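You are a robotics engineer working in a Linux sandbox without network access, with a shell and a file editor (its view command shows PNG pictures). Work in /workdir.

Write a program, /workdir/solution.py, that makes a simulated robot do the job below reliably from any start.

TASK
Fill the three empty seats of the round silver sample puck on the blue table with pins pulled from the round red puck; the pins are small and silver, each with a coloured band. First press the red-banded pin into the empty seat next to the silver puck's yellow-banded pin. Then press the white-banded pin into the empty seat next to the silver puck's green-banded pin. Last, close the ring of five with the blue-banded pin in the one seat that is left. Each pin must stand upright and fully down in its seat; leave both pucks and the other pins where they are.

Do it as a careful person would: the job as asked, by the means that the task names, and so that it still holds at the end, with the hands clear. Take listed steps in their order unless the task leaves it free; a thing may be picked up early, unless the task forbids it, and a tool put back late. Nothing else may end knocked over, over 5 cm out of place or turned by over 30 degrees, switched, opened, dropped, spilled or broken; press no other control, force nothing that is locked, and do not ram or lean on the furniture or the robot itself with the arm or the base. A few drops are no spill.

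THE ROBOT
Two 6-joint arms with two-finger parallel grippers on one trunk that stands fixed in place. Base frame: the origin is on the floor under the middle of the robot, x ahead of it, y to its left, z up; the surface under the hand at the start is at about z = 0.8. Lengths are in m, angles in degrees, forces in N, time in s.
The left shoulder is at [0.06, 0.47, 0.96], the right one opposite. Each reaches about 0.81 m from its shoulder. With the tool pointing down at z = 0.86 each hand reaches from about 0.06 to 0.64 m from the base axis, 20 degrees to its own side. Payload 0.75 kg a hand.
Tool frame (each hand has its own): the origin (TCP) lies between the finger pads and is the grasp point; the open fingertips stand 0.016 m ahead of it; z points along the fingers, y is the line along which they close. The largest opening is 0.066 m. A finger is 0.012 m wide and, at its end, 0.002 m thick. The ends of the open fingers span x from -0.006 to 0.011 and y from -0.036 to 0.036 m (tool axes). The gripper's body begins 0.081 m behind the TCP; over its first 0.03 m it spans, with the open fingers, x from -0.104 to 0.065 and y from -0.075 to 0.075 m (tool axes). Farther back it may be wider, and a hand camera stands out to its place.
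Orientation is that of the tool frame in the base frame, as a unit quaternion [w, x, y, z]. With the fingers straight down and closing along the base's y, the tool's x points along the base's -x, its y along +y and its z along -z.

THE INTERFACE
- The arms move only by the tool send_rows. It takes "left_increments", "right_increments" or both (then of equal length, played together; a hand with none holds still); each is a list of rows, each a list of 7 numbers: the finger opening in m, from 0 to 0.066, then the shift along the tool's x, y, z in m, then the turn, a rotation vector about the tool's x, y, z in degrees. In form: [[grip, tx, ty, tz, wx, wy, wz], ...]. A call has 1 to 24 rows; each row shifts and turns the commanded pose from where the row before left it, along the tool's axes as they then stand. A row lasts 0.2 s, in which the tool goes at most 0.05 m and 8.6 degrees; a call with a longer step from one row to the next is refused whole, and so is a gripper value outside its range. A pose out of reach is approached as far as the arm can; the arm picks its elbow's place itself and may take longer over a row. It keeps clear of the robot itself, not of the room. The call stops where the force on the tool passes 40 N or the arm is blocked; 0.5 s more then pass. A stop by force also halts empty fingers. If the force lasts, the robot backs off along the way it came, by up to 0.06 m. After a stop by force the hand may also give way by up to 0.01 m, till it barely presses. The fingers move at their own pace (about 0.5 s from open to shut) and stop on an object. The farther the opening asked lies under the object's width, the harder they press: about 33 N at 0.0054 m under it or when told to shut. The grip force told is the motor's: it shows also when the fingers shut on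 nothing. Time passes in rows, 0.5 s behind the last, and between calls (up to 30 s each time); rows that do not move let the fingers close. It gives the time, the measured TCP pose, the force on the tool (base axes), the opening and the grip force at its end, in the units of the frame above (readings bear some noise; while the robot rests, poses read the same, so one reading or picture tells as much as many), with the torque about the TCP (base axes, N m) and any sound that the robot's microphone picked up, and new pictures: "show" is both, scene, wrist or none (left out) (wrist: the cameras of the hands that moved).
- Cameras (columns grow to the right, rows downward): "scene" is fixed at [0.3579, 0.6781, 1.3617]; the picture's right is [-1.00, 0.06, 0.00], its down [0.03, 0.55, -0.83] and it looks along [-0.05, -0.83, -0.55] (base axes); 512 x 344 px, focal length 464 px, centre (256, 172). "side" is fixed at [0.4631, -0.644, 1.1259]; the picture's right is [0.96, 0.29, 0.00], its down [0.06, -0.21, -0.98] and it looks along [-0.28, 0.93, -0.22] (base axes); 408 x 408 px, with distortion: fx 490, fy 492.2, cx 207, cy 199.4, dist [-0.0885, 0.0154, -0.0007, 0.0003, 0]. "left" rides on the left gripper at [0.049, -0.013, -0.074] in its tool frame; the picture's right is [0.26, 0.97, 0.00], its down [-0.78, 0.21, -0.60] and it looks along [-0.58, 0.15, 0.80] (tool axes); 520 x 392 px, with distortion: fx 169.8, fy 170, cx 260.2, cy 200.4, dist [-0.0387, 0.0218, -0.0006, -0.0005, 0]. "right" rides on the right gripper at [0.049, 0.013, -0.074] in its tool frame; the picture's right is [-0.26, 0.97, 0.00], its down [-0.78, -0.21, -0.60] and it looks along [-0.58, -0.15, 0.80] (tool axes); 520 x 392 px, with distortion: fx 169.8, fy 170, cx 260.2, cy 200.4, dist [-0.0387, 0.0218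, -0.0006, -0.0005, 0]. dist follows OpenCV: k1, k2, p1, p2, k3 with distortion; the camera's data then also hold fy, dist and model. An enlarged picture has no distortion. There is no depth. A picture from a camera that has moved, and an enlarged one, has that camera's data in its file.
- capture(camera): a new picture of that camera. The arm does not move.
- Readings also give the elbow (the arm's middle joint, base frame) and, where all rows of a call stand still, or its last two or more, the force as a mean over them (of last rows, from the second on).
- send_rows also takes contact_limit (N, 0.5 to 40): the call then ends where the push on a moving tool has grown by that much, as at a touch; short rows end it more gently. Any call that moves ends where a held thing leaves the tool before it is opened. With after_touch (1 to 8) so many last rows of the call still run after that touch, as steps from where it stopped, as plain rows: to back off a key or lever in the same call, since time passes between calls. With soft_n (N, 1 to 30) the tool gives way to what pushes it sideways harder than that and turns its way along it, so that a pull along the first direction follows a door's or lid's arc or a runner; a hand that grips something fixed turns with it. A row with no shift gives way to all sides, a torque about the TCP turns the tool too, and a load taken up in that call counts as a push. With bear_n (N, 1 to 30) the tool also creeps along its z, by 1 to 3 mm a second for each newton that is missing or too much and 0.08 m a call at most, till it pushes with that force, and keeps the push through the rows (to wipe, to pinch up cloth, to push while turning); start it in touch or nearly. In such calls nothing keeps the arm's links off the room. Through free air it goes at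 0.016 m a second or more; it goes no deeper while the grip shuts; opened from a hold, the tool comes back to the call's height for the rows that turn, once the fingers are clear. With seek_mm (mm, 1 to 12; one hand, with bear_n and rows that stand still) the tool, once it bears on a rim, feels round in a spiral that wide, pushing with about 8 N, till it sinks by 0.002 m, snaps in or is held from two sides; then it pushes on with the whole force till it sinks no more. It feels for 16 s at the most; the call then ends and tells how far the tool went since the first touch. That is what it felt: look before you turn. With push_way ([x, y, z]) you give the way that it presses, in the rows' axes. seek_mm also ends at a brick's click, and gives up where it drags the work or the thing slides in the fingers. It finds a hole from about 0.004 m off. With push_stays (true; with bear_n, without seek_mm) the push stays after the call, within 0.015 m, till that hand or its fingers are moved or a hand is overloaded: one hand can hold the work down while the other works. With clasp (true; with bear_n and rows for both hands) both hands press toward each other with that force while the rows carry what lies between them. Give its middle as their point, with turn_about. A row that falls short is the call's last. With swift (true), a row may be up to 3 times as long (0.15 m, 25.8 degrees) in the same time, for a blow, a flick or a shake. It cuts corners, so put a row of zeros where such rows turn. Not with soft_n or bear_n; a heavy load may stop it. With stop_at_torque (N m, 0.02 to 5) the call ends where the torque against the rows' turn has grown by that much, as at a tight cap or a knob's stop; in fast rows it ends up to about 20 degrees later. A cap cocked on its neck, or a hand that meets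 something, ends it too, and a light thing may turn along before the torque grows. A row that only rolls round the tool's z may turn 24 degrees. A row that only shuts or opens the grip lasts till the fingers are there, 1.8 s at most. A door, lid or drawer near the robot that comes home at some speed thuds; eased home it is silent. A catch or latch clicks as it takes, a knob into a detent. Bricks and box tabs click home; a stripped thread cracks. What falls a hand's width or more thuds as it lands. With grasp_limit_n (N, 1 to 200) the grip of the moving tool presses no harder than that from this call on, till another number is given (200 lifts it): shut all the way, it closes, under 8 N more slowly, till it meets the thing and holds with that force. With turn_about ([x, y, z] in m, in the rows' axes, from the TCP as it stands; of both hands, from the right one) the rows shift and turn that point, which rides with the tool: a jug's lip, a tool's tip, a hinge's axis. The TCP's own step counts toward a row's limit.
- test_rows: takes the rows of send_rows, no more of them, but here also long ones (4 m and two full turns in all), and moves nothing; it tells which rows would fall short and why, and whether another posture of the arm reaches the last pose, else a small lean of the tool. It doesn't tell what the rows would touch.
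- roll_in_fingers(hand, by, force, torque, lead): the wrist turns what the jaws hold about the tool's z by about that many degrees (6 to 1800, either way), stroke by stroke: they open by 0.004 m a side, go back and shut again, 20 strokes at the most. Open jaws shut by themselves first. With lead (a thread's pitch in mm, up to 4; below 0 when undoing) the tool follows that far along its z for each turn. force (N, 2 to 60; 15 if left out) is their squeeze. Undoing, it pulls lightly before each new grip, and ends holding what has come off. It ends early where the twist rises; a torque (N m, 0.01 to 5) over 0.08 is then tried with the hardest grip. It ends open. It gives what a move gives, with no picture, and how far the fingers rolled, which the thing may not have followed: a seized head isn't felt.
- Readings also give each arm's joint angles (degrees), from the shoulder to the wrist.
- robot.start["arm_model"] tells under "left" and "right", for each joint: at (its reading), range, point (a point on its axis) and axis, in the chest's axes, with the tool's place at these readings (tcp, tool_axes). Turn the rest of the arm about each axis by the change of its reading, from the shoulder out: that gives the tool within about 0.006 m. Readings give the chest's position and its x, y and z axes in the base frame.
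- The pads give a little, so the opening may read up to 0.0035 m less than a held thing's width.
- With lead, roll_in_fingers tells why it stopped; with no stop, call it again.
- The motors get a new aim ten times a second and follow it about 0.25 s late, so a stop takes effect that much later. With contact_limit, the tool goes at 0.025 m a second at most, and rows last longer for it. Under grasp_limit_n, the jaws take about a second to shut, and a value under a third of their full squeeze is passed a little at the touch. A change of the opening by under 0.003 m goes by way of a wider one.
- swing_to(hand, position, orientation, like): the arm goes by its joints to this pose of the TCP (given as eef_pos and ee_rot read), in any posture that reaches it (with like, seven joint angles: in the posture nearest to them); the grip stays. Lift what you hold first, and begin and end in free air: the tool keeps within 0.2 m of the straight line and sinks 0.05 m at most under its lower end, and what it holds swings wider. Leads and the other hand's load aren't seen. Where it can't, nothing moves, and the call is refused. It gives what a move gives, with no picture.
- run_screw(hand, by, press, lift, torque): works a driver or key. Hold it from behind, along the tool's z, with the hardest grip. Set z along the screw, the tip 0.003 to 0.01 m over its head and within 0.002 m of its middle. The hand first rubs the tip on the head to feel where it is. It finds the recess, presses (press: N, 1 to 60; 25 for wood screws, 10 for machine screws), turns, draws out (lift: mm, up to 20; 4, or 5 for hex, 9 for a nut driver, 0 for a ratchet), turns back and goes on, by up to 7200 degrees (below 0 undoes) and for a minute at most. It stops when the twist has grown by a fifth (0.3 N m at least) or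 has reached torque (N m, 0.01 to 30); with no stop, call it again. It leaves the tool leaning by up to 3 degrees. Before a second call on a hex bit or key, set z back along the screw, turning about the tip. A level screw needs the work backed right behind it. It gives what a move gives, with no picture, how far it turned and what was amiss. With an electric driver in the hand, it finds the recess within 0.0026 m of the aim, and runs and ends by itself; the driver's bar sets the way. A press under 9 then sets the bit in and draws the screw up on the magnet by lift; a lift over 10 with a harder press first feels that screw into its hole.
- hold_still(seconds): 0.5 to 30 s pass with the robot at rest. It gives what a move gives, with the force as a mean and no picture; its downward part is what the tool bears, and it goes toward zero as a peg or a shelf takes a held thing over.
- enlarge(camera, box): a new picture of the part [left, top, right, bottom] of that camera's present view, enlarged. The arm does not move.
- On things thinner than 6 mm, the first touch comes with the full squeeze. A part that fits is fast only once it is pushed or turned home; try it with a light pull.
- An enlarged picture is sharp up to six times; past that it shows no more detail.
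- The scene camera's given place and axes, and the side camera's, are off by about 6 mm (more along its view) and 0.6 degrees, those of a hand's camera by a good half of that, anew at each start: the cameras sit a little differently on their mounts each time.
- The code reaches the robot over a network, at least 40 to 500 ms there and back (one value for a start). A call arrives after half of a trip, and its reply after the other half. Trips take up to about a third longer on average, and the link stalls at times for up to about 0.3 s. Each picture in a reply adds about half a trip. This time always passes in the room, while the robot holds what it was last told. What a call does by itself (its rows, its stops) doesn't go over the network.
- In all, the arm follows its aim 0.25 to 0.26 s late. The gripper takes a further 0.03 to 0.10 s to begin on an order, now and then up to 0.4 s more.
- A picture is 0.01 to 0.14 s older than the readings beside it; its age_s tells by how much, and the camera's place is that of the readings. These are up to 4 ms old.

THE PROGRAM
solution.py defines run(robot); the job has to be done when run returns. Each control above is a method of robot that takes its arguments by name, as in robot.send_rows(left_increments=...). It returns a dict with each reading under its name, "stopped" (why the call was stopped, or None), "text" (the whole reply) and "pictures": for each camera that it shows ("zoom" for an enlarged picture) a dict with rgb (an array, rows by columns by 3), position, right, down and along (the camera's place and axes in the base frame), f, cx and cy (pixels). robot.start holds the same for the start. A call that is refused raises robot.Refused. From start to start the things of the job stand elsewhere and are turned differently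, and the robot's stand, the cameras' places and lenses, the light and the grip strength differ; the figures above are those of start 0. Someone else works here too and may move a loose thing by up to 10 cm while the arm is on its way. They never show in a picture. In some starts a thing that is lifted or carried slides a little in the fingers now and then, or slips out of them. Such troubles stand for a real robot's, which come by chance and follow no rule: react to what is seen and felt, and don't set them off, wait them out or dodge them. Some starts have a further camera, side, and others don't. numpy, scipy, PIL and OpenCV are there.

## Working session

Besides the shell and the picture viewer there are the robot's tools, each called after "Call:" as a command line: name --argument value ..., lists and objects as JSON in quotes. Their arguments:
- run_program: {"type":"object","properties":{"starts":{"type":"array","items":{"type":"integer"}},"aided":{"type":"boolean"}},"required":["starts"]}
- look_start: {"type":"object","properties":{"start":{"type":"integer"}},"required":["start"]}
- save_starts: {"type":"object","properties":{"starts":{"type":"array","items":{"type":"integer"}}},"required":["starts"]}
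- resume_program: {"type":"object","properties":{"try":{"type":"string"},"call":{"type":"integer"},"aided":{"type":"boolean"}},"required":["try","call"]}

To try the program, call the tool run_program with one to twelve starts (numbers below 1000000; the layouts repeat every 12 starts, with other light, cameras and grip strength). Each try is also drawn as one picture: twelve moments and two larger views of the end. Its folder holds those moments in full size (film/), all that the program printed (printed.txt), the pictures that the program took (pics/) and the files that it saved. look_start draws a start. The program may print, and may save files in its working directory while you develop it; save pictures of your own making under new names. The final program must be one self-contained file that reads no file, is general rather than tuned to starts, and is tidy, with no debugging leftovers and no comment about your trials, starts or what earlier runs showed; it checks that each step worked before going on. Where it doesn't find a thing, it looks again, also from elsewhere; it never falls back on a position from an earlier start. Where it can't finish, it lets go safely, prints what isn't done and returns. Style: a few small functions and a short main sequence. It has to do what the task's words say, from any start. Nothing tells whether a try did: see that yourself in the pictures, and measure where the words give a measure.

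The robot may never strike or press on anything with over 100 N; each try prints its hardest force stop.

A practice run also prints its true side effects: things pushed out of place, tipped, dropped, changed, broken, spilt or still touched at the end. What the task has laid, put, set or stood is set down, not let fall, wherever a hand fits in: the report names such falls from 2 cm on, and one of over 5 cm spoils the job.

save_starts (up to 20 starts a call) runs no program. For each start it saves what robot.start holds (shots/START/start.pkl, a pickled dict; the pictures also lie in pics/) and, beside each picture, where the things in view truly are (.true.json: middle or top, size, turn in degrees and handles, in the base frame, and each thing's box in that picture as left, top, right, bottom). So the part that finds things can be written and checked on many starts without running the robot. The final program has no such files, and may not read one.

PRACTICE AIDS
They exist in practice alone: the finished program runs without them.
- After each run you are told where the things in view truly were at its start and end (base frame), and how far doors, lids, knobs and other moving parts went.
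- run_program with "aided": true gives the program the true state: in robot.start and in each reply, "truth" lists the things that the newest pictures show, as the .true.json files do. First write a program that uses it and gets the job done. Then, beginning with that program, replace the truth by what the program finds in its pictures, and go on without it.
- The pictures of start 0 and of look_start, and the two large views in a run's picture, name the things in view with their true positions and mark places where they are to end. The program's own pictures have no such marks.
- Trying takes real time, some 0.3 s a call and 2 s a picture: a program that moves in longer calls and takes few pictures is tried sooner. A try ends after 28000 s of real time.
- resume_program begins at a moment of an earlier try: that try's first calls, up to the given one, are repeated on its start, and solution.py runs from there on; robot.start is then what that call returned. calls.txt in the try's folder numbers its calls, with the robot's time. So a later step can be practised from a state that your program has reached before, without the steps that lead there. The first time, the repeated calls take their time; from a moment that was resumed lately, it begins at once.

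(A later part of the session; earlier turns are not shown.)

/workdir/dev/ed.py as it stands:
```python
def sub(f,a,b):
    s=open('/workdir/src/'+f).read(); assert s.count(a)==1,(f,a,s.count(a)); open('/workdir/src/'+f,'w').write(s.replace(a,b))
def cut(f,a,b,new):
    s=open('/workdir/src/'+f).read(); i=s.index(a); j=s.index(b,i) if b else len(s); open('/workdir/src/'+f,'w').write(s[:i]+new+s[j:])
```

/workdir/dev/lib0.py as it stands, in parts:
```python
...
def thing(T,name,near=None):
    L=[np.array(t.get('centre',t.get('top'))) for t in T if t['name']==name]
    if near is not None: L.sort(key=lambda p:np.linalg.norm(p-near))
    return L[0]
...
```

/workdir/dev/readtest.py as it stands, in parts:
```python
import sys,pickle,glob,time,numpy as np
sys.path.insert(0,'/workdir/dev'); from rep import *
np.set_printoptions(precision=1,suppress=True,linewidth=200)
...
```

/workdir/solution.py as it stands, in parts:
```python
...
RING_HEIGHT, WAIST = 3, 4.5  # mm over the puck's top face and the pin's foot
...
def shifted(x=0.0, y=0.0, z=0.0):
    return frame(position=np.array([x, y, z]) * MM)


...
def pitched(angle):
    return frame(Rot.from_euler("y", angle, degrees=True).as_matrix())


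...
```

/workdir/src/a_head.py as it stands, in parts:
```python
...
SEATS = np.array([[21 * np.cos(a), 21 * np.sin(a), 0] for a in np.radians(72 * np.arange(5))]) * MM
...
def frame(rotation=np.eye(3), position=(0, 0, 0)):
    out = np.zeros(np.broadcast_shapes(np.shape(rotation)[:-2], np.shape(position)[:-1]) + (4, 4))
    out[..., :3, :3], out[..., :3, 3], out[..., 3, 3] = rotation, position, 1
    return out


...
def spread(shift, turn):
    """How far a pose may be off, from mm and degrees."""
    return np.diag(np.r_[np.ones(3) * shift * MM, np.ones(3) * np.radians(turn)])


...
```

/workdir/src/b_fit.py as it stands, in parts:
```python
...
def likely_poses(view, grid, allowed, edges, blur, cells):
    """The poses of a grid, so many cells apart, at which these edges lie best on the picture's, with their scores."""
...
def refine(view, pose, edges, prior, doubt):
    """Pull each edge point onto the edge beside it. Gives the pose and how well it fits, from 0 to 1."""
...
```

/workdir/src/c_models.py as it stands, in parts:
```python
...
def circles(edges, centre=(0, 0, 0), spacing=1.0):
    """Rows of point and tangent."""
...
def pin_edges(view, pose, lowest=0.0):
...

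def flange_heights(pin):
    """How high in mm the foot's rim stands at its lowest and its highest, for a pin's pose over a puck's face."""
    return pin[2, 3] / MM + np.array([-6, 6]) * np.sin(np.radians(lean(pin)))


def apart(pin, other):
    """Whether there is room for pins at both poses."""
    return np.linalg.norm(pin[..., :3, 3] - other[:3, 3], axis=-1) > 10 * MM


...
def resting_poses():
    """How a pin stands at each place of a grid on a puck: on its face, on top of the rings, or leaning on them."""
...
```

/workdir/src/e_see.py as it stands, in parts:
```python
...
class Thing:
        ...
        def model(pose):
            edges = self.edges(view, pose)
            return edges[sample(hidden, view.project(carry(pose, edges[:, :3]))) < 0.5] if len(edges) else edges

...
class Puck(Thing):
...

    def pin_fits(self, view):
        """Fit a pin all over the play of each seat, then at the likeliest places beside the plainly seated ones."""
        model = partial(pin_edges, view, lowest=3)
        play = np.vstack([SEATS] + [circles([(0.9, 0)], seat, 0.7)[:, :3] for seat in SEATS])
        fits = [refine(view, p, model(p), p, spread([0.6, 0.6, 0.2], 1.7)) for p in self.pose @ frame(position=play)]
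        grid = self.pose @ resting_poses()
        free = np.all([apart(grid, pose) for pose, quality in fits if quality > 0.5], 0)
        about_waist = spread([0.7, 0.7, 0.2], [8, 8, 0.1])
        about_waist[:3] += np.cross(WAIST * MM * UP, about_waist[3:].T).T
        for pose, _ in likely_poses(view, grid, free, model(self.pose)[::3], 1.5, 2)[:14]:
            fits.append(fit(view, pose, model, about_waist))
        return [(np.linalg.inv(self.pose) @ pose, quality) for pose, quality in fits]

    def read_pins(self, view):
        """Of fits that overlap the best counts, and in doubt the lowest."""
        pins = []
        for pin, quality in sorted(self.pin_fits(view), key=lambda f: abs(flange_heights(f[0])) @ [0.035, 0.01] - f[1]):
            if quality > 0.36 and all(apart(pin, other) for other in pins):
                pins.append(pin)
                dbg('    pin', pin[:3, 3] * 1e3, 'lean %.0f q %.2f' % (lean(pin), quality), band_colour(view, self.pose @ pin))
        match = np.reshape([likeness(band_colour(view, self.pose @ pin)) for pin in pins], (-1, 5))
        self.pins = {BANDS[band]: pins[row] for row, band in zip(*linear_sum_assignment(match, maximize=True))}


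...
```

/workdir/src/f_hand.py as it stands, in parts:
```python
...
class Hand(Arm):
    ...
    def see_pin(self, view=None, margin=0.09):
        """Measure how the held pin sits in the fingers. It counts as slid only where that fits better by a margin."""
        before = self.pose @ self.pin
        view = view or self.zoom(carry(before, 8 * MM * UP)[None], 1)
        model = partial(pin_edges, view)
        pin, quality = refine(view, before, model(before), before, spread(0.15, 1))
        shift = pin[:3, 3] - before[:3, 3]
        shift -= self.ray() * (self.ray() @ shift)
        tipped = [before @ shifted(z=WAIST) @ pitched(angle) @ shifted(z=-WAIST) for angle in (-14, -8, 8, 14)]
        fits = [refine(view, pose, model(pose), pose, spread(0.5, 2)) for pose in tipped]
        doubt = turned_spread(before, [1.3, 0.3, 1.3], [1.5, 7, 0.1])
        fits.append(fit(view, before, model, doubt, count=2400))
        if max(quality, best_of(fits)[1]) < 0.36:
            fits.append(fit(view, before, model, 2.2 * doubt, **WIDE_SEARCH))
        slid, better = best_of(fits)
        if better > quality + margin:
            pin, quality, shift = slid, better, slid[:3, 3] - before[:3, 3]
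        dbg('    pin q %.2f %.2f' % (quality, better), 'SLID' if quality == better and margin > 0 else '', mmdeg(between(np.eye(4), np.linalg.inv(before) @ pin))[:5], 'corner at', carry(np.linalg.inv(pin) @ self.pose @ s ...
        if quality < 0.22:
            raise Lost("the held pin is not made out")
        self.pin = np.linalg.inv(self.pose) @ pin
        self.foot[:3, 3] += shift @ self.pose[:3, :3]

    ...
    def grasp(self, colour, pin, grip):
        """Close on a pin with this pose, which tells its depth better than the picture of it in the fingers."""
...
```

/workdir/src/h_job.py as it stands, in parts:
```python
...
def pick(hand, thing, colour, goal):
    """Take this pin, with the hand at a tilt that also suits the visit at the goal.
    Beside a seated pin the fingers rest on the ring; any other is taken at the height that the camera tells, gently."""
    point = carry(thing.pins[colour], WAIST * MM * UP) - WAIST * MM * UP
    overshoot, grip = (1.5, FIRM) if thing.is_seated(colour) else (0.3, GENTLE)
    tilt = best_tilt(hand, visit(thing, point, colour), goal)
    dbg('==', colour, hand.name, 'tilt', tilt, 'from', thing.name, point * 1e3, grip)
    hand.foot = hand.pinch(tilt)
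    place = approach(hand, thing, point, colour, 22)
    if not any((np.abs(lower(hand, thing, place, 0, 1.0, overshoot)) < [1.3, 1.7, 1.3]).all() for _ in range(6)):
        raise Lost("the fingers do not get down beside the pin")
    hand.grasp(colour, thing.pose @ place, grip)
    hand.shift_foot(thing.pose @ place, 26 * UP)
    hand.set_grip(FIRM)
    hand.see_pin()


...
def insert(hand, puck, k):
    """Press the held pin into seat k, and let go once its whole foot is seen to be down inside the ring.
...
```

```bash
cd /workdir; export OMP_NUM_THREADS=1 OPENBLAS_NUM_THREADS=1; rm data/surv_029_start79.pkl; cat > /tmp/e4.py <<'E'
import sys; sys.path.insert(0,'/workdir/dev')
from ed import *
cut('e_see.py','    def pin_fits','    def read_pins','''    def pin_fits(self, view):
        """Fit a pin all over the play of each seat, then at the likeliest places beside the plainly seated ones."""
        def fitted(pose):
            return refine(view, pose, pin_edges(view, pose, 3), pose, spread([0.6, 0.6, 0.2], 1.7))

        play = np.vstack([SEATS] + [circles([(0.9, 0)], seat, 0.7)[:, :3] for seat in SEATS])
        fits, grid = [fitted(pose) for pose in self.pose @ frame(position=play)], self.pose @ resting_poses()
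        free = np.all([apart(grid, pose) for pose, quality in fits if quality > 0.5], 0)
        fits += [fitted(pose) for pose, _ in likely_poses(view, grid, free, pin_edges(view, self.pose, 3)[::3], 1.5, 1)[:30]]
        return [(np.linalg.inv(self.pose) @ pose, quality) for pose, quality in fits]

''')
sub('e_see.py','quality > 0.36 and','quality > 0.35 and')
E
python3 /tmp/e4.py
(python3 dev/readtest.py runs/031_start*/shots.pkl > /tmp/r1.txt & python3 dev/readtest.py data/surv_*.pkl > /tmp/r2.txt; wait); grep -v "^031" /tmp/r1.txt | cut -c1-150; cat /tmp/r2.txt
```

```text
     white true [-13.  17.  12.] tilt 0 est [-12.6  18.   11.8] lean 0 q 0.52
     white true [-13.  17.  12.] tilt 0 est [-12.6  17.9  11.7] lean 0 q 0.55
     white true [-13.  17.  12.] tilt 0 est [-12.7  18.   11.8] lean 1 q 0.50
     white true [-13.  17.  12.] tilt 0 est [-12.6  17.9  11.9] lean 0 q 0.56 
     blue true [ 8. 19. 12.] tilt 0 est [ 8.7 19.  11.8] lean 0 q 0.58
     white true [-13.  17.  12.] tilt 0 est [-12.6  17.9  11.7] lean 0 q 0.54 
     blue true [ 8. 19. 12.] tilt 0 est [ 8.8 19.1 11.6] lean 1 q 0.57
     white true [-13.  17.  12.] tilt 0 est [-12.7  18.1  11.8] lean 0 q 0.53 
     blue true [ 8. 19. 12.] tilt 0 est [ 8.7 19.3 11.8] lean 0 q 0.63
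     blue true [-17. -17.  12.] tilt 0 est [-18.3 -16.5  10.8] lean 0 q 0.56
     blue true [-17. -17.  12.] tilt 0 est [-18.4 -16.6  10.9] lean 1 q 0.60
     blue true [-17. -17.  12.] tilt 0 est [-18.3 -16.4  10.8] lean 1 q 0.63
     missed blue [ 16. -14.  16.] tilt 108
     missed blue [ 16. -14.  16.] tilt 108
     missed blue [ 16. -14.  16.] tilt 108
     missed red [19. -4. 15.] tilt 99
     missed red [19. -4. 15.] tilt 99
     missed red [19. -4. 15.] tilt 99
     missed red [19. -4. 15.] tilt 99
     missed red [19. -4. 15.] tilt 99
     missed red [19. -4. 15.] tilt 99
     missed red [19. -4. 15.] tilt 99 
     blue true [ 3. -2.  9.] tilt 1 est [ 3.7 -1.2  9.1] lean 1 q 0.53
     missed red [19. -4. 15.] tilt 99 
     blue true [ 3. -2.  9.] tilt 1 est [ 3.8 -1.3  9.1] lean 0 q 0.61
     missed red [19. -4. 15.] tilt 99 
     blue true [ 3. -2.  9.] tilt 1 est [ 3.6 -1.1  9.1] lean 1 q 0.60
     red true [-10.  13.  12.] tilt 0 est [-10.7  13.1  11.6] lean 0 q 0.66
     red true [-10.  13.  12.] tilt 0 est [-10.8  13.1  11.6] lean 1 q 0.53
     red true [-10.  13.  12.] tilt 0 est [-10.5  13.2  11.7] lean 0 q 0.64
     red true [-10.  13.  12.] tilt 0 est [-10.7  13.1  11.6] lean 0 q 0.64
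     red true [-10.  13.  12.] tilt 0 est [-10.8  13.1  11.6] lean 1 q 0.51
     red true [-10.  13.  12.] tilt 0 est [-10.6  13.2  11.7] lean 0 q 0.61
     red true [-10.  13.  12.] tilt 0 est [-10.7  13.1  11.7] lean 0 q 0.66
     red true [-10.  13.  12.] tilt 0 est [-10.8  13.1  11.6] lean 0 q 0.52
     red true [-10.  13.  12.] tilt 0 est [-10.6  13.2  11.7] lean 0 q 0.66
     blue true [-2. 13. 12.] tilt 0 est [-1.1 13.6 11.7] lean 1 q 0.66
     blue true [-2. 13. 12.] tilt 0 est [-1.1 13.5 11.7] lean 1 q 0.64
     blue true [-2. 13. 12.] tilt 0 est [-1.1 13.6 11.8] lean 1 q 0.60
     missed blue [-9. 19. 22.] tilt 11 
     FALSE white [-14.3  14.8   2.7] q 0.35
     blue true [-9. 19. 12.] tilt 11 est [-6.1 19.6 12.9] lean 2 q 0.42
     missed blue [-9. 19. 22.] tilt 11 
     FALSE white [-14.8  15.6   2.8] q 0.36
90 min q [0.35, 0.36, 0.41, 0.42, 0.43, 0.46, 0.47, 0.48] max rest [0.27, 0.28, 0.28, 0.28, 0.29, 0.3, 0.3, 0.32]
surv_029_start73.pkl 159 silver 3.0s minq 0.40 rest 0.19 
     white true [ 1.  8. 11.] tilt 20 est [ 0.7  8.3 10.1] lean 19 q 0.40
surv_029_start77.pkl 59 red 4.1s minq 0.51 rest 0.19 
     WRONG white true [-20.  -6.   9.] tilt 0 est [-20.7  -5.3  10.2] lean 17 q 0.59
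surv_030_start84.pkl 47 silver 4.5s minq 0.56 rest 0.18 
     red true [12. 18. 11.] tilt 21 est [12.7 16.6 11.6] lean 19 q 0.56
surv_030_start84.pkl 50 silver 4.1s minq 0.42 rest 0.23 
     red true [12. 18. 11.] tilt 21 est [12.6 16.5 11.5] lean 21 q 0.42
surv_030_start86.pkl 156 silver 3.5s minq 0.59 rest 0.18 
     blue true [ 1. 21. 11.] tilt 22 est [ 1.4 20.3 10.1] lean 22 q 0.60
surv_030_start86.pkl 159 silver 3.9s minq 0.58 rest 0.15 
     blue true [ 1. 21. 11.] tilt 22 est [ 1.3 20.3 10.1] lean 22 q 0.62
surv_030_start86.pkl 162 silver 3.5s minq 0.64 rest 0.20 
     blue true [ 1. 21. 11.] tilt 22 est [ 1.3 20.3 10.2] lean 22 q 0.66
93 min q [0.4, 0.42, 0.43, 0.44, 0.44, 0.45, 0.46, 0.46] max rest [0.25, 0.26, 0.26, 0.27, 0.27, 0.27, 0.31, 0.33]
```

```bash
cd /workdir; python3 dev/readshow.py data/surv_029_start77.pkl:59 runs/031_start96/shots.pkl:49; grep -n "seat 3\|seat . white" runs/029_start77/out.txt | head -5
```

```text
data/surv_029_start77.pkl:59
   [-16.7  12.5   0. ] axis [-0.2 -0.2] q 0.59 * [181.1 149.2  40.5]
   [ 6.6 20.1  0.1] axis [-0.1 -0.3] q 0.56 * [45.2 84.2 53.7]
   [-15.7 -12.8   1.8] axis [-14.2   8.7] q 0.59 * [185.5 179.5 180.9]
   [20.7  0.2  0.1] axis [ 0.6 -0.6] q 0.51 * [38.  40.1 85.5]
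   [-16.7 -12.5   0. ] axis [-0.6  1.2] q 0.49  [167.6 162.1 164.2]
   [-20.  -10.1   3. ] axis [ 1.  -0.7] q 0.39  [73.3 32.5 30.1]
runs/031_start96/shots.pkl:49
   [  6.5 -19.9   0.1] axis [ 0.7 -0.5] q 0.58 * [43.6 84.4 52.8]
   [ 6.6 20.3  0. ] axis [-0.4 -1.2] q 0.57 * [109.   41.9  36.9]
   [20.9 -0.   0. ] axis [ 0.5 -0.1] q 0.53 * [98.7 77.9 26.2]
17: 10     seat 3 None q 0.04 [198.89 200.89 223.89] [-0.24  0.11 -0.02  0.36  0.07]
28: 13     seat 3 white q 0.56 [176.61 171.11 172.02] [ 0.26 -0.17  0.03 -0.95 -0.22]
66: 35     seat 3 None q 0.13 [183.   183.39 202.  ] [-1.65  0.17 -0.02 -1.17 -4.19]
106: 56     seat 3 red q 0.56 [115.7   48.27  47.88] [-0.16 -0.61  0.03 -0.38 -0.35]
117: 59     seat 3 white q 0.49 [163.22 157.94 160.07] [ 0.25 -0.21  0.03 -1.18 -0.2 ]
```

View /tmp/m.png

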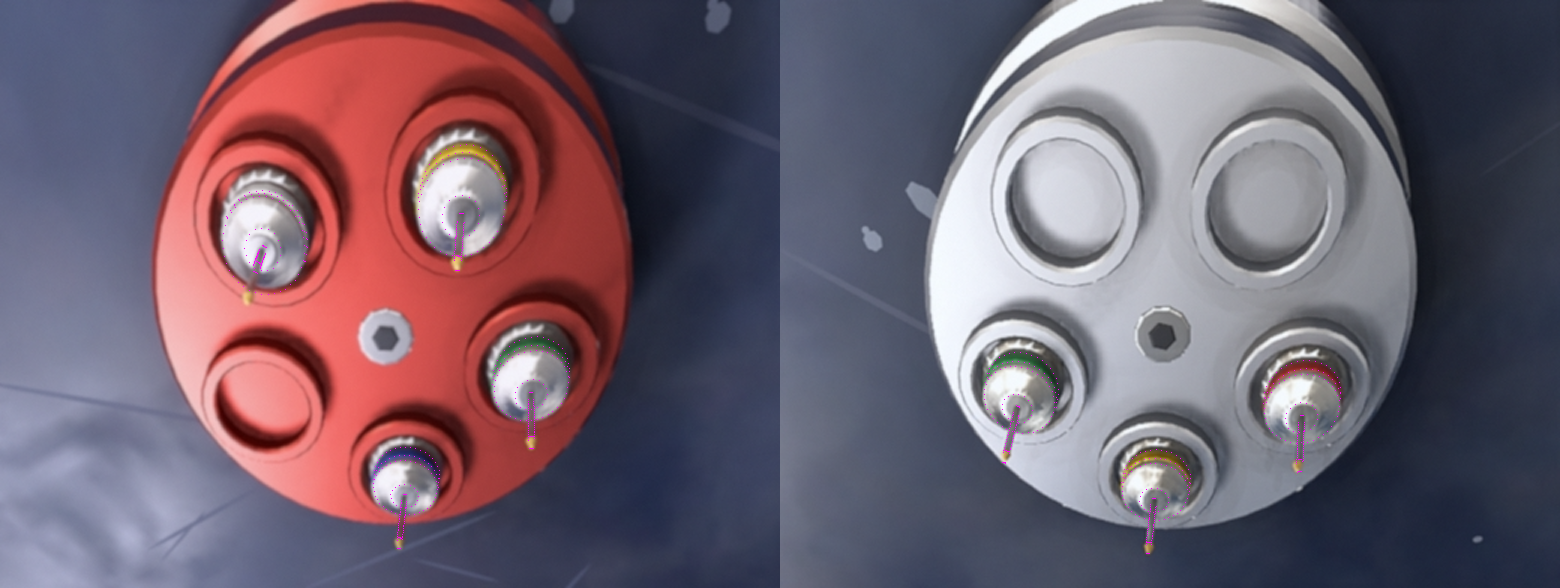

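```bash
cd /workdir; awk '$1>=160' runs/030_start86/out.txt | grep -v "dq\|  fit\|seat [0-9]" | cut -c1-200
```

```text
161     colour silver puck 1.06 1.0
162   survey silver puck ['red', 'blue', 'white', 'green', 'yellow'] rim 3.3 [377.58 127.94 817.89] lean 2.4 UNEXPECTED
162 == blue right tilt 45 from silver puck
162   facing cost 5.4 clr 4.9 el 42 w 46 sw -30
164   coarse [-1.89  0.9  34.42  0.26  0.67  1.38]
166   coarse [-0.7  -0.34 18.06 -0.06  0.17  0.26]
166   lower at [-1.12 -0.28 18.06] miss 3.77 
168   lower at [ 0.94  1.74 10.92] miss 0.63 
170   lower at [-0.1   0.11  3.4 ] miss 0.60 
172   lower at [-0.67 -0.6   0.11] miss 0.92 dipped
174     pin q 0.47 0.47  [  0.87  -0.41   1.     1.99 -15.89] corner at [-1.82 -0.13  1.24] lean 16.2 gap 0.009
174     anchor -0.33
177     pin q 0.61 0.63  [ 0.03  0.08 -0.02  0.27 -0.  ] corner at [-1.85 -0.2   1.26] lean 16.3 gap 0.0089
177   facing cost 0.2 clr 9.0 el 69 w 28 sw 10
180     colour silver puck 1.05 1.0
182     pin q 0.53 0.54  [-0.03 -0.01 -0.1   0.15 -0.27] corner at [-1.81 -0.19  1.36] lean 16.5 gap 0.0089
182   survey silver puck ['red', None, 'white', 'green', 'yellow'] rim 0.2 [377.68 128.47 816.12] lean 2.6 ok
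182   facing cost 5.7 clr 2.7 el 43 w 45 sw -30
185     pin q 0.58 0.60  [-0.05 -0.   -0.09 -0.12  0.16] corner at [-1.77 -0.19  1.45] lean 16.4 gap 0.0093
185   coarse [-2.82  2.75 38.14  0.34  0.57  1.87]
188     pin q 0.60 0.61  [-0.    0.01 -0.05 -0.19  0.19] corner at [-1.77 -0.21  1.5 ] lean 16.1 gap 0.0093
188   coarse [-1.07  0.4  24.23 -0.04  0.08  0.39]
188   aim [-0.45  0.  ]
188   lower at [-0.62  0.4  24.23] miss 3.37 
190     pin q 0.57 0.57  [ 0.02 -0.03  0.01 -0.33 -0.17] corner at [-1.78 -0.2   1.49] lean 16.3 gap 0.0093
190   lower at [ 0.42  0.82 10.45] miss 0.54 
192     pin q 0.53 0.53  [ 0.02 -0.01 -0.01 -0.04 -0.13] corner at [-1.8  -0.19  1.51] lean 16.4 gap 0.0093
192   lower at [0.47 0.97 6.62] miss 0.45 
194     pin q 0.46 0.46  [ 0.02 -0.   -0.   -0.02 -0.03] corner at [-1.82 -0.19  1.51] lean 16.4 gap 0.0093
194   lower at [-0.14 -0.05  2.08] miss 0.13 dipped
196     pin q 0.47 0.48  [ 0.01 -0.01 -0.02 -0.08 -0.17] corner at [-1.83 -0.18  1.53] lean 16.6 gap 0.0093
196   pressed [ 0.06 -0.32  1.92] rim -0.14 3.28
196     anchor -0.10
196   aim [0.15 0.4 ]
196   lower at [-0.18 -0.7   1.96] miss 0.69 
198     pin q 0.54 0.55  [ 0.04 -0.02  0.01 -0.12 -0.06] corner at [-1.86 -0.16  1.52] lean 16.6 gap 0.0087
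198   lower at [-0.33 -0.66  4.84] miss 1.18 
200     pin q 0.52 0.52  [ 0.01 -0.02 -0.01 -0.09  0.02] corner at [-1.88 -0.14  1.53] lean 16.6 gap 0.0087
200   lower at [-0.56 -0.95  2.95] miss 1.23 
202     pin q 0.55 0.55  [ 0.01  0.01 -0.01 -0.03  0.11] corner at [-1.89 -0.14  1.53] lean 16.5 gap 0.0087
202   lower at [0.9  0.76 8.3 ] miss 0.19 
204     pin q 0.49 0.49  [-0.   -0.01 -0.02  0.09 -0.05] corner at [-1.88 -0.13  1.55] lean 16.5 gap 0.0087
204   lower at [-0.18 -0.75  2.14] miss 0.76 dipped
206     pin q 0.50 0.51  [ 0.   -0.01 -0.02 -0.11 -0.06] corner at [-1.88 -0.12  1.58] lean 16.6 gap 0.0087
206   pressed [ 0.28 -0.08  1.99] rim -0.12 3.41
206     anchor -0.08
206   aim [-1.55  0.2 ]
206   lower at [ 1.75 -0.27  2.03] miss 1.79 
208     pin q 0.51 0.51  [ 0.03  0.01  0.01 -0.05 -0.03] corner at [-1.91 -0.13  1.57] lean 16.6 gap 0.0087
208   lower at [0.46 0.13 5.33] miss 0.26 
210     pin q 0.51 0.51  [ 0.02 -0.01 -0.   -0.01 -0.01] corner at [-1.94 -0.12  1.57] lean 16.6 gap 0.0087
210   lower at [ 0.01 -0.78  2.25] miss 0.79 dipped
212     pin q 0.50 0.50  [ 0.01 -0.02 -0.   -0.    0.04] corner at [-1.95 -0.11  1.57] lean 16.6 gap 0.0093
212   pressed [-0.34 -0.47  1.88] rim -0.23 3.29
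215   facing cost 0.0 clr 9.0 el 56 w 43 sw 0
218     colour silver puck 1.05 0.99
219   survey silver puck ['red', 'blue', 'white', 'green', 'yellow'] rim 0.2 [379.57 126.54 817.63] lean 2.4 ok
```

```bash
cd /workdir; cat > /tmp/e5.py <<'E'
import sys; sys.path.insert(0,'/workdir/dev')
from ed import *
sub('c_models.py','def flange_heights','''def tipped(angle):
    """How a pin swings between the fingers."""
    return shifted(z=WAIST) @ pitched(angle) @ shifted(z=-WAIST)


def flange_heights''')
sub('f_hand.py','''        tipped = [before @ shifted(z=WAIST) @ pitched(angle) @ shifted(z=-WAIST) for angle in (-14, -8, 8, 14)]
        fits = [refine(view, pose, model(pose), pose, spread(0.5, 2)) for pose in tipped]
''','''        swung = [before @ tipped(angle) for angle in (-14, -8, 8, 14)]
        fits = [refine(view, pose, model(pose), pose, spread(0.5, 2)) for pose in swung]
''')
sub('h_job.py','''    hand.grasp(colour, thing.pose @ place, grip)
''','''    swing = np.degrees(np.arcsin(thing.pins[colour][:3, 2] @ place[:3, 0]))
    hand.grasp(colour, thing.pose @ place @ tipped(swing), grip)
''')
sub('e_see.py','''        fits += [fitted(pose) for pose, _ in likely_poses(view, grid, free, pin_edges(view, self.pose, 3)[::3], 1.5, 1)[:30]]
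''','''        others = likely_poses(view, grid, free, pin_edges(view, self.pose, 3)[::3], 1.5, 1)
        fits += [fitted(pose) for pose, _ in others[:30]]
''')
E
python3 /tmp/e5.py; python3 dev/build.py dev; cat dev/drop.py >> solution.py; echo "DROP_AT = [6,7,8]; DROP_CARRIES = (1,3,5)" >> solution.py; cat dev/judge.py; cat dev/show.sh
```

```text
1155 lines
import pickle,sys,glob,re,numpy as np
for run in sorted(sum((glob.glob('/workdir/runs/'+a+'*') for a in sys.argv[1:]),[]),key=lambda r:(r.split('/')[-1][:3],int(re.search(r'start(\d+)',r)[1]))):
    try: L=pickle.load(open(run+'/log.pkl','rb')); txt=open(run+'/out.txt').read()
    except Exception as e: print(run,e); continue
    T=[r['truth'] for _,_,r in L if r.get('truth')]; v='?'
    if T:
        first={}; last={}
        for t in T:
            for x in t:
                if 'puck' in x['name'] or x['name'].split()[0] in('red','white','blue'):
                    if not x['name'].startswith('seat'): first.setdefault(x['name'],x); last[x['name']]=x
        S=[t for t in T if sum(x['name'].startswith('seat') for x in t)==3][-1]; S=[np.array(x['top']) for x in S if x['name'].startswith('seat')]
        ok=[]
        for c,s in zip(('red','white','blue'),S):
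            p=last[c+' sample pin']; ok.append(np.linalg.norm((p['centre']-s)[:2])<.003 and abs(p['centre'][2]-.831)<.0006 and p["tilt"]<5)
        v='OK  ' if all(ok) else 'FAIL'+str(ok)
        v+=' drift '+' '.join('%.0fmm/%.0f'%(np.linalg.norm(np.array(last[n]['centre'])-first[n]['centre'])*1e3,abs((last[n]['yaw']-first[n]['yaw']+180)%360-180)) for n in ('red sample puck','silver sample puck'))
    n=lambda s:len(re.findall(s,txt))
    print(run.split('/')[-1],v,'calls',len(L),'picks',n('== '),'press',n('pressed'),'stray',n(' stray '),'anch',n('anchor'),'slid',n('SLID'),'unexp',n('UNEXP'),'notfound',n('NOT FOUND'),'stops',n('!!'),'| minq pin %s puck %s'%(min(re.findall(r'pin q (\S+)',txt),default=0),min(re.findall(r'fit \w+ puck q (\S+)',txt),default=0)),*re.findall(r'(?:Lost|Trouble|Error).*',txt))
#!/bin/bash
# show.sh run [pattern]
grep -E "${2:-==|lower at|pressed|survey|!!|facing|Trouble|Lost|spot|tips|anchor|SLID|NOT|stray|DROP|set down|cand|band }" runs/$1/out.txt | cut -c1-${3:-130}
```

Call:
run_program --starts '[12,14,16,18,20,22]' --aided true

```text
start 12: the program ran to its end; ended at 388 s after 154 calls; force stops 0; side effects: puck a pin red was not pressed home; picture: runs/032_start12/film.png
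truly, at the start (base frame, m): red sample pin middle [0.37, -0.071, 0.831], turned -90.0 degrees; seat of the silver sample puck top [0.456, 0.213, 0.822], turned -90.0 degrees; white sample pin middle [0.35, -0.056, 0.831], turned -90.0 degrees; seat of the silver sample puck top [0.424, 0.19, 0.822], turned -90.0 degrees; blue sample pin middle [0.39, -0.056, 0.831], turned -90.0 degrees; seat of the silver sample puck top [0.432, 0.213, 0.822], turned -90.0 degrees; yellow sample pin middle [0.358, -0.033, 0.831], turned -90.0 degrees; green sample pin middle [0.382, -0.033, 0.831], turned -90.0 degrees; red sample puck middle [0.37, -0.05, 0.812], turned -90.0 degrees; green sample pin middle [0.444, 0.175, 0.831], turned -90.0 degrees; yellow sample pin middle [0.464, 0.19, 0.831], turned -90.0 degrees; silver sample puck middle [0.444, 0.196, 0.812], turned -90.0 degrees
truly, at the end (base frame, m): red sample pin middle [0.457, 0.211, 0.831], turned -72.0 degrees; seat of the silver sample puck top [0.457, 0.211, 0.822], turned -92.0 degrees; white sample pin middle [0.424, 0.189, 0.831], turned -65.0 degrees; seat of the silver sample puck top [0.423, 0.189, 0.822], turned -92.0 degrees; blue sample pin middle [0.432, 0.213, 0.831], turned -61.0 degrees; seat of the silver sample puck top [0.432, 0.212, 0.822], turned -92.0 degrees; silver sample puck middle [0.444, 0.195, 0.812], turned -92.0 degrees; green sample pin middle [0.443, 0.174, 0.831], turned -92.0 degrees; yellow sample pin middle [0.463, 0.188, 0.831], turned -92.0 degrees; x-ray lamp middle [0.614, -0.5, 0.885], turned -90.0 degrees; right shutter lamp middle [0.599, -0.576, 0.885], turned -90.0 degrees; left shutter lamp middle [0.652, -0.423, 0.885], turned -90.0 degrees
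truly, parts that move: x-ray start button slides from 0 (shut) to 3 (open) mm: -0 at the start, -0 to -0 on the way, -0 at the end; table top drawer slides from 0 (shut) to 340 (open) mm: 0 at the start, 0 to 0 on the way, 0 at the end; x-ray off button slides from 0 (shut) to 3 (open) mm: -0 at the start, -0 to -0 on the way, -0 at the end; left shutter button slides from 0 (shut) to 3 (open) mm: -0 at the start, -0 to -0 on the way, -0 at the end; right shutter button slides from 0 (shut) to 3 (open) mm: -0 at the start, -0 to -0 on the way, -0 at the end; scan button slides from 0 (shut) to 3 (open) mm: -0 at the start, -0 to -0 on the way, -0 at the end
Looking again: the pin is not in the fingers.
Looking again: the pin is not in the fingers.

start 14: the program ran to its end; ended at 243 s after 89 calls; force stops 0; side effects: none; picture: runs/032_start14/film.png
truly, at the start (base frame, m): red sample pin middle [0.385, -0.163, 0.831], turned -90.0 degrees; seat of the silver sample puck top [0.401, 0.146, 0.822], turned -127.0 degrees; white sample pin middle [0.365, -0.148, 0.831], turned -90.0 degrees; seat of the silver sample puck top [0.361, 0.147, 0.822], turned -127.0 degrees; blue sample pin middle [0.405, -0.148, 0.831], turned -90.0 degrees; seat of the silver sample puck top [0.381, 0.161, 0.822], turned -127.0 degrees; yellow sample pin middle [0.373, -0.125, 0.831], turned -90.0 degrees; green sample pin middle [0.397, -0.125, 0.831], turned -90.0 degrees; red sample puck middle [0.385, -0.142, 0.812], turned -90.0 degrees; green sample pin middle [0.368, 0.123, 0.831], turned -127.0 degrees; yellow sample pin middle [0.393, 0.123, 0.831], turned -127.0 degrees; silver sample puck middle [0.381, 0.14, 0.812], turned -127.0 degrees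; tool head middle [0.605, -0.254, 0.825], turned 147.0 degrees; scan button middle [0.738, -0.15, 0.863], slid to -0.0 (shut 0.0, open 0.003); right shutter button middle [0.738, -0.06, 0.863], slid to -0.0 (shut 0.0, open 0.003)
truly, at the end (base frame, m): red sample pin middle [0.384, 0.133, 0.827], turned -147.0 degrees; seat of the silver sample puck top [0.401, 0.146, 0.822], turned -127.0 degrees; white sample pin middle [0.366, -0.147, 0.831], turned -94.0 degrees; seat of the silver sample puck top [0.361, 0.147, 0.822], turned -127.0 degrees; blue sample pin middle [0.406, -0.15, 0.831], turned -94.0 degrees; seat of the silver sample puck top [0.381, 0.161, 0.822], turned -127.0 degrees; x-ray lamp middle [0.564, -0.55, 0.885], turned -90.0 degrees; left shutter lamp middle [0.602, -0.473, 0.885], turned -90.0 degrees; right shutter lamp middle [0.549, -0.626, 0.885], turned -90.0 degrees; green sample pin middle [0.368, 0.123, 0.831], turned -127.0 degrees; silver sample puck middle [0.381, 0.14, 0.812], turned -127.0 degrees; red sample puck middle [0.386, -0.142, 0.812], turned -94.0 degrees; yellow sample pin middle [0.375, -0.124, 0.831], turned -94.0 degrees; yellow sample pin middle [0.393, 0.123, 0.831], turned -127.0 degrees; green sample pin middle [0.4, -0.126, 0.831], turned -94.0 degrees; left mirror knob middle [0.69, -0.487, 1.039], turned to 0.0 degrees (shut -150.0, open 150.0)
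truly, parts that move: scan button slides from 0 (shut) to 3 (open) mm: -0 at the start, -0 to -0 on the way, -0 at the end; right shutter button slides from 0 (shut) to 3 (open) mm: -0 at the start, -0 to -0 on the way, -0 at the end; table top drawer slides from 0 (shut) to 340 (open) mm: 0 at the start, 0 to 0 on the way, 0 at the end; x-ray start button slides from 0 (shut) to 3 (open) mm: -0 at the start, -0 to -0 on the way, -0 at the end; x-ray off button slides from 0 (shut) to 3 (open) mm: -0 at the start, -0 to -0 on the way, -0 at the end; left shutter button slides from 0 (shut) to 3 (open) mm: -0 at the start, -0 to -0 on the way, -0 at the end; left mirror knob turns from -150 (shut) to 150 (open) degrees: 0 at the start, 0 to 0 on the way, 0 at the end
Looking again: the pin is not in the fingers.
Not done, as the red-banded pin is not found standing. Pins not seen seated: red, white, blue.

start 16: the program ran to its end; ended at 549 s after 213 calls; force stops 0; side effects: puck a pin red was not pressed home; picture: runs/032_start16/film.png
truly, at the start (base frame, m): red sample pin middle [0.435, 0.046, 0.831], turned -90.0 degrees; seat of the silver sample puck top [0.4, 0.173, 0.822], turned 26.0 degrees; white sample pin middle [0.415, 0.06, 0.831], turned -90.0 degrees; seat of the silver sample puck top [0.436, 0.154, 0.822], turned 26.0 degrees; blue sample pin middle [0.455, 0.06, 0.831], turned -90.0 degrees; seat of the silver sample puck top [0.411, 0.15, 0.822], turned 26.0 degrees; yellow sample pin middle [0.423, 0.084, 0.831], turned -90.0 degrees; red sample puck middle [0.435, 0.067, 0.812], turned -90.0 degrees; green sample pin middle [0.447, 0.084, 0.831], turned -90.0 degrees; yellow sample pin middle [0.418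, 0.19, 0.831], turned 26.0 degrees; green sample pin middle [0.44, 0.178, 0.831], turned 26.0 degrees; silver sample puck middle [0.421, 0.169, 0.812], turned 26.0 degrees; tool head middle [0.655, -0.254, 0.825], turned 147.0 degrees; table top drawer middle [0.486, 0.425, 0.646], slid to 0.0 (shut 0.0, open 0.34)
truly, at the end (base frame, m): red sample pin middle [0.4, 0.172, 0.831], turned -79.0 degrees; seat of the silver sample puck top [0.4, 0.172, 0.822], turned 25.0 degrees; white sample pin middle [0.436, 0.152, 0.831], turned -77.0 degrees; seat of the silver sample puck top [0.435, 0.153, 0.822], turned 25.0 degrees; blue sample pin middle [0.412, 0.15, 0.831], turned 89.0 degrees; seat of the silver sample puck top [0.411, 0.15, 0.822], turned 25.0 degrees; yellow sample pin middle [0.418, 0.189, 0.831], turned 25.0 degrees; green sample pin middle [0.44, 0.177, 0.831], turned 25.0 degrees; silver sample puck middle [0.421, 0.168, 0.812], turned 25.0 degrees; x-ray lamp middle [0.613, -0.55, 0.885], turned -90.0 degrees; left shutter lamp middle [0.652, -0.473, 0.885], turned -90.0 degrees; right shutter lamp middle [0.599, -0.626, 0.885], turned -90.0 degrees; yellow sample pin middle [0.42, 0.082, 0.831], turned -84.0 degrees
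truly, parts that move: table top drawer slides from 0 (shut) to 340 (open) mm: 0 at the start, 0 to 0 on the way, 0 at the end; x-ray start button slides from 0 (shut) to 3 (open) mm: -0 at the start, -0 to -0 on the way, -0 at the end; x-ray off button slides from 0 (shut) to 3 (open) mm: -0 at the start, -0 to -0 on the way, -0 at the end; left shutter button slides from 0 (shut) to 3 (open) mm: -0 at the start, -0 to -0 on the way, -0 at the end; right shutter button slides from 0 (shut) to 3 (open) mm: -0 at the start, -0 to -0 on the way, -0 at the end; scan button slides from 0 (shut) to 3 (open) mm: -0 at the start, -0 to -0 on the way, -0 at the end
Looking again: the pin is not in the fingers.
Looking again: the pin is not in the fingers.

start 18: the program ran to its end; ended at 280 s after 100 calls; force stops 0; side effects: puck a pin red was not pressed home; picture: runs/032_start18/film.png
truly, at the start (base frame, m): red sample pin middle [0.385, -0.207, 0.831], turned -90.0 degrees; seat of the silver sample puck top [0.415, -0.028, 0.822], turned 81.0 degrees; white sample pin middle [0.365, -0.193, 0.831], turned -90.0 degrees; seat of the silver sample puck top [0.451, -0.01, 0.822], turned 81.0 degrees; blue sample pin middle [0.405, -0.193, 0.831], turned -90.0 degrees; seat of the silver sample puck top [0.44, -0.032, 0.822], turned 81.0 degrees; yellow sample pin middle [0.411, -0.004, 0.831], turned 81.0 degrees; green sample pin middle [0.433, 0.008, 0.831], turned 81.0 degrees; silver sample puck middle [0.43, -0.013, 0.812], turned 81.0 degrees; yellow sample pin middle [0.373, -0.169, 0.831], turned -90.0 degrees; green sample pin middle [0.397, -0.169, 0.831], turned -90.0 degrees; red sample puck middle [0.385, -0.186,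 0.812], turned -90.0 degrees; left shutter button middle [0.738, -0.02, 0.863], slid to -0.0 (shut 0.0, open 0.003); x-ray off button middle [0.738, 0.07, 0.863], slid to -0.0 (shut 0.0, open 0.003); tool head middle [0.605, -0.304, 0.825], turned 147.0 degrees; right shutter button middle [0.738, -0.11, 0.863], slid to -0.0 (shut 0.0, open 0.003)
truly, at the end (base frame, m): red sample pin middle [0.431, -0.096, 0.805], turned 119.0 degrees; seat of the silver sample puck top [0.415, -0.028, 0.822], turned 81.0 degrees; white sample pin middle [0.365, -0.193, 0.831], turned -90.0 degrees; seat of the silver sample puck top [0.451, -0.01, 0.822], turned 81.0 degrees; blue sample pin middle [0.405, -0.193, 0.831], turned -90.0 degrees; seat of the silver sample puck top [0.44, -0.032, 0.822], turned 81.0 degrees; yellow sample pin middle [0.373, -0.169, 0.831], turned -90.0 degrees; red sample puck middle [0.385, -0.186, 0.812], turned -90.0 degrees; green sample pin middle [0.398, -0.169, 0.831], turned -90.0 degrees; left shutter lamp middle [0.602, -0.523, 0.885], turned -90.0 degrees; right shutter lamp middle [0.548, -0.676, 0.885], turned -90.0 degrees; left mirror knob middle [0.69, -0.538, 1.039], turned to 0.0 degrees (shut -150.0, open 150.0); tool head middle [0.605, -0.304, 0.825], turned 147.0 degrees
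truly, parts that move: left shutter button slides from 0 (shut) to 3 (open) mm: -0 at the start, -0 to -0 on the way, -0 at the end; x-ray off button slides from 0 (shut) to 3 (open) mm: -0 at the start, -0 to -0 on the way, -0 at the end; right shutter button slides from 0 (shut) to 3 (open) mm: -0 at the start, -0 to -0 on the way, -0 at the end; scan button slides from 0 (shut) to 3 (open) mm: -0 at the start, -0 to -0 on the way, -0 at the end; x-ray start button slides from 0 (shut) to 3 (open) mm: -0 at the start, -0 to -0 on the way, -0 at the end; left mirror knob turns from -150 (shut) to 150 (open) degrees: 0 at the start, 0 to 0 on the way, 0 at the end
Looking again: the pin is not in the fingers.
Not done, as the red-banded pin is not found standing. Pins not seen seated: red, white, blue.

start 20: the program ran to its end; ended at 332 s after 123 calls; force stops 0; side effects: puck a pin red on the floor; puck a pin red was not pressed home; picture: runs/032_start20/film.png
truly, at the start (base frame, m): red sample pin middle [0.485, -0.165, 0.831], turned -90.0 degrees; seat of the silver sample puck top [0.5, 0.045, 0.822], turned 66.0 degrees; white sample pin middle [0.465, -0.151, 0.831], turned -90.0 degrees; seat of the silver sample puck top [0.539, 0.054, 0.822], turned 66.0 degrees; blue sample pin middle [0.505, -0.151, 0.831], turned -90.0 degrees; seat of the silver sample puck top [0.523, 0.035, 0.822], turned 66.0 degrees; yellow sample pin middle [0.502, 0.07, 0.831], turned 66.0 degrees; yellow sample pin middle [0.473, -0.127, 0.831], turned -90.0 degrees; green sample pin middle [0.497, -0.127, 0.831], turned -90.0 degrees; red sample puck middle [0.485, -0.144, 0.812], turned -90.0 degrees; green sample pin middle [0.526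, 0.075, 0.831], turned 66.0 degrees; silver sample puck middle [0.518, 0.056, 0.812], turned 66.0 degrees; tool head middle [0.705, -0.204, 0.825], turned 147.0 degrees; left shutter lamp middle [0.702, -0.423, 0.885], turned -90.0 degrees; x-ray lamp middle [0.663, -0.5, 0.885], turned -90.0 degrees
truly, at the end (base frame, m): red sample pin middle [0.327, 0.478, 0.005], turned 5.0 degrees; seat of the silver sample puck top [0.5, 0.045, 0.822], turned 66.0 degrees; white sample pin middle [0.464, -0.152, 0.831], turned -88.0 degrees; seat of the silver sample puck top [0.539, 0.054, 0.822], turned 66.0 degrees; blue sample pin middle [0.504, -0.151, 0.831], turned -88.0 degrees; seat of the silver sample puck top [0.523, 0.035, 0.822], turned 66.0 degrees; x-ray lamp middle [0.663, -0.5, 0.885], turned -90.0 degrees; yellow sample pin middle [0.471, -0.128, 0.831], turned -88.0 degrees; red sample puck middle [0.484, -0.145, 0.812], turned -88.0 degrees; right shutter lamp middle [0.649, -0.576, 0.885], turned -90.0 degrees; green sample pin middle [0.496, -0.128, 0.831], turned -88.0 degrees
truly, parts that move: right shutter button slides from 0 (shut) to 3 (open) mm: -0 at the start, -0 to -0 on the way, -0 at the end; scan button slides from 0 (shut) to 3 (open) mm: -0 at the start, -0 to -0 on the way, -0 at the end; left shutter button slides from 0 (shut) to 3 (open) mm: -0 at the start, -0 to -0 on the way, -0 at the end; x-ray off button slides from 0 (shut) to 3 (open) mm: -0 at the start, -0 to -0 on the way, -0 at the end
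Looking again: the pin is not in the fingers.
Looking again: the pin is not in the fingers.
Not done, as the red-banded pin is not found standing. Pins not seen seated: red, white, blue.

start 22: the program ran to its end; ended at 274 s after 101 calls; force stops 0; side effects: none; picture: runs/032_start22/film.png
truly, at the start (base frame, m): red sample pin middle [0.457, -0.121, 0.831], turned -90.0 degrees; seat of the silver sample puck top [0.397, 0.057, 0.822], turned 126.0 degrees; white sample pin middle [0.437, -0.106, 0.831], turned -90.0 degrees; seat of the silver sample puck top [0.409, 0.095, 0.822], turned 126.0 degrees; blue sample pin middle [0.477, -0.106, 0.831], turned -90.0 degrees; seat of the silver sample puck top [0.417, 0.071, 0.822], turned 126.0 degrees; green sample pin middle [0.385, 0.095, 0.831], turned 126.0 degrees; yellow sample pin middle [0.377, 0.072, 0.831], turned 126.0 degrees; silver sample puck middle [0.397, 0.078, 0.812], turned 126.0 degrees; yellow sample pin middle [0.445, -0.083, 0.831], turned -90.0 degrees; green sample pin middle [0.469, -0.083, 0.831], turned -90.0 degrees; red sample puck middle [0.457, -0.1, 0.812], turned -90.0 degrees; tool head middle [0.605, -0.254, 0.825], turned 147.0 degrees; x-ray off button middle [0.738, 0.12, 0.863], slid to -0.0 (shut 0.0, open 0.003); x-ray start button middle [0.738, 0.21, 0.863], slid to -0.0 (shut 0.0, open 0.003); left shutter button middle [0.738, 0.03, 0.863], slid to -0.0 (shut 0.0, open 0.003)
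truly, at the end (base frame, m): red sample pin middle [0.394, 0.074, 0.827], turned 78.0 degrees; seat of the silver sample puck top [0.397, 0.057, 0.822], turned 126.0 degrees; white sample pin middle [0.436, -0.108, 0.831], turned -88.0 degrees; seat of the silver sample puck top [0.409, 0.095, 0.822], turned 126.0 degrees; blue sample pin middle [0.476, -0.106, 0.831], turned -88.0 degrees; seat of the silver sample puck top [0.417, 0.071, 0.822], turned 126.0 degrees; x-ray lamp middle [0.564, -0.55, 0.885], turned -90.0 degrees; left shutter lamp middle [0.602, -0.473, 0.885], turned -90.0 degrees; right shutter lamp middle [0.549, -0.626, 0.885], turned -90.0 degrees; left mirror knob middle [0.69, -0.487, 1.039], turned to 0.0 degrees (shut -150.0, open 150.0); green sample pin middle [0.385, 0.095, 0.831], turned 126.0 degrees; yellow sample pin middle [0.377, 0.072, 0.831], turned 126.0 degrees
truly, parts that move: x-ray off button slides from 0 (shut) to 3 (open) mm: -0 at the start, -0 to -0 on the way, -0 at the end; x-ray start button slides from 0 (shut) to 3 (open) mm: -0 at the start, -0 to -0 on the way, -0 at the end; left shutter button slides from 0 (shut) to 3 (open) mm: -0 at the start, -0 to -0 on the way, -0 at the end; right shutter button slides from 0 (shut) to 3 (open) mm: -0 at the start, -0 to -0 on the way, -0 at the end; scan button slides from 0 (shut) to 3 (open) mm: -0 at the start, -0 to -0 on the way, -0 at the end; left mirror knob turns from -150 (shut) to 150 (open) degrees: 0 at the start, 0 to 0 on the way, 0 at the end
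Looking again: the pin is not in the fingers.
Not done, as the red-banded pin is not found standing. Pins not seen seated: red, white, blue.
```

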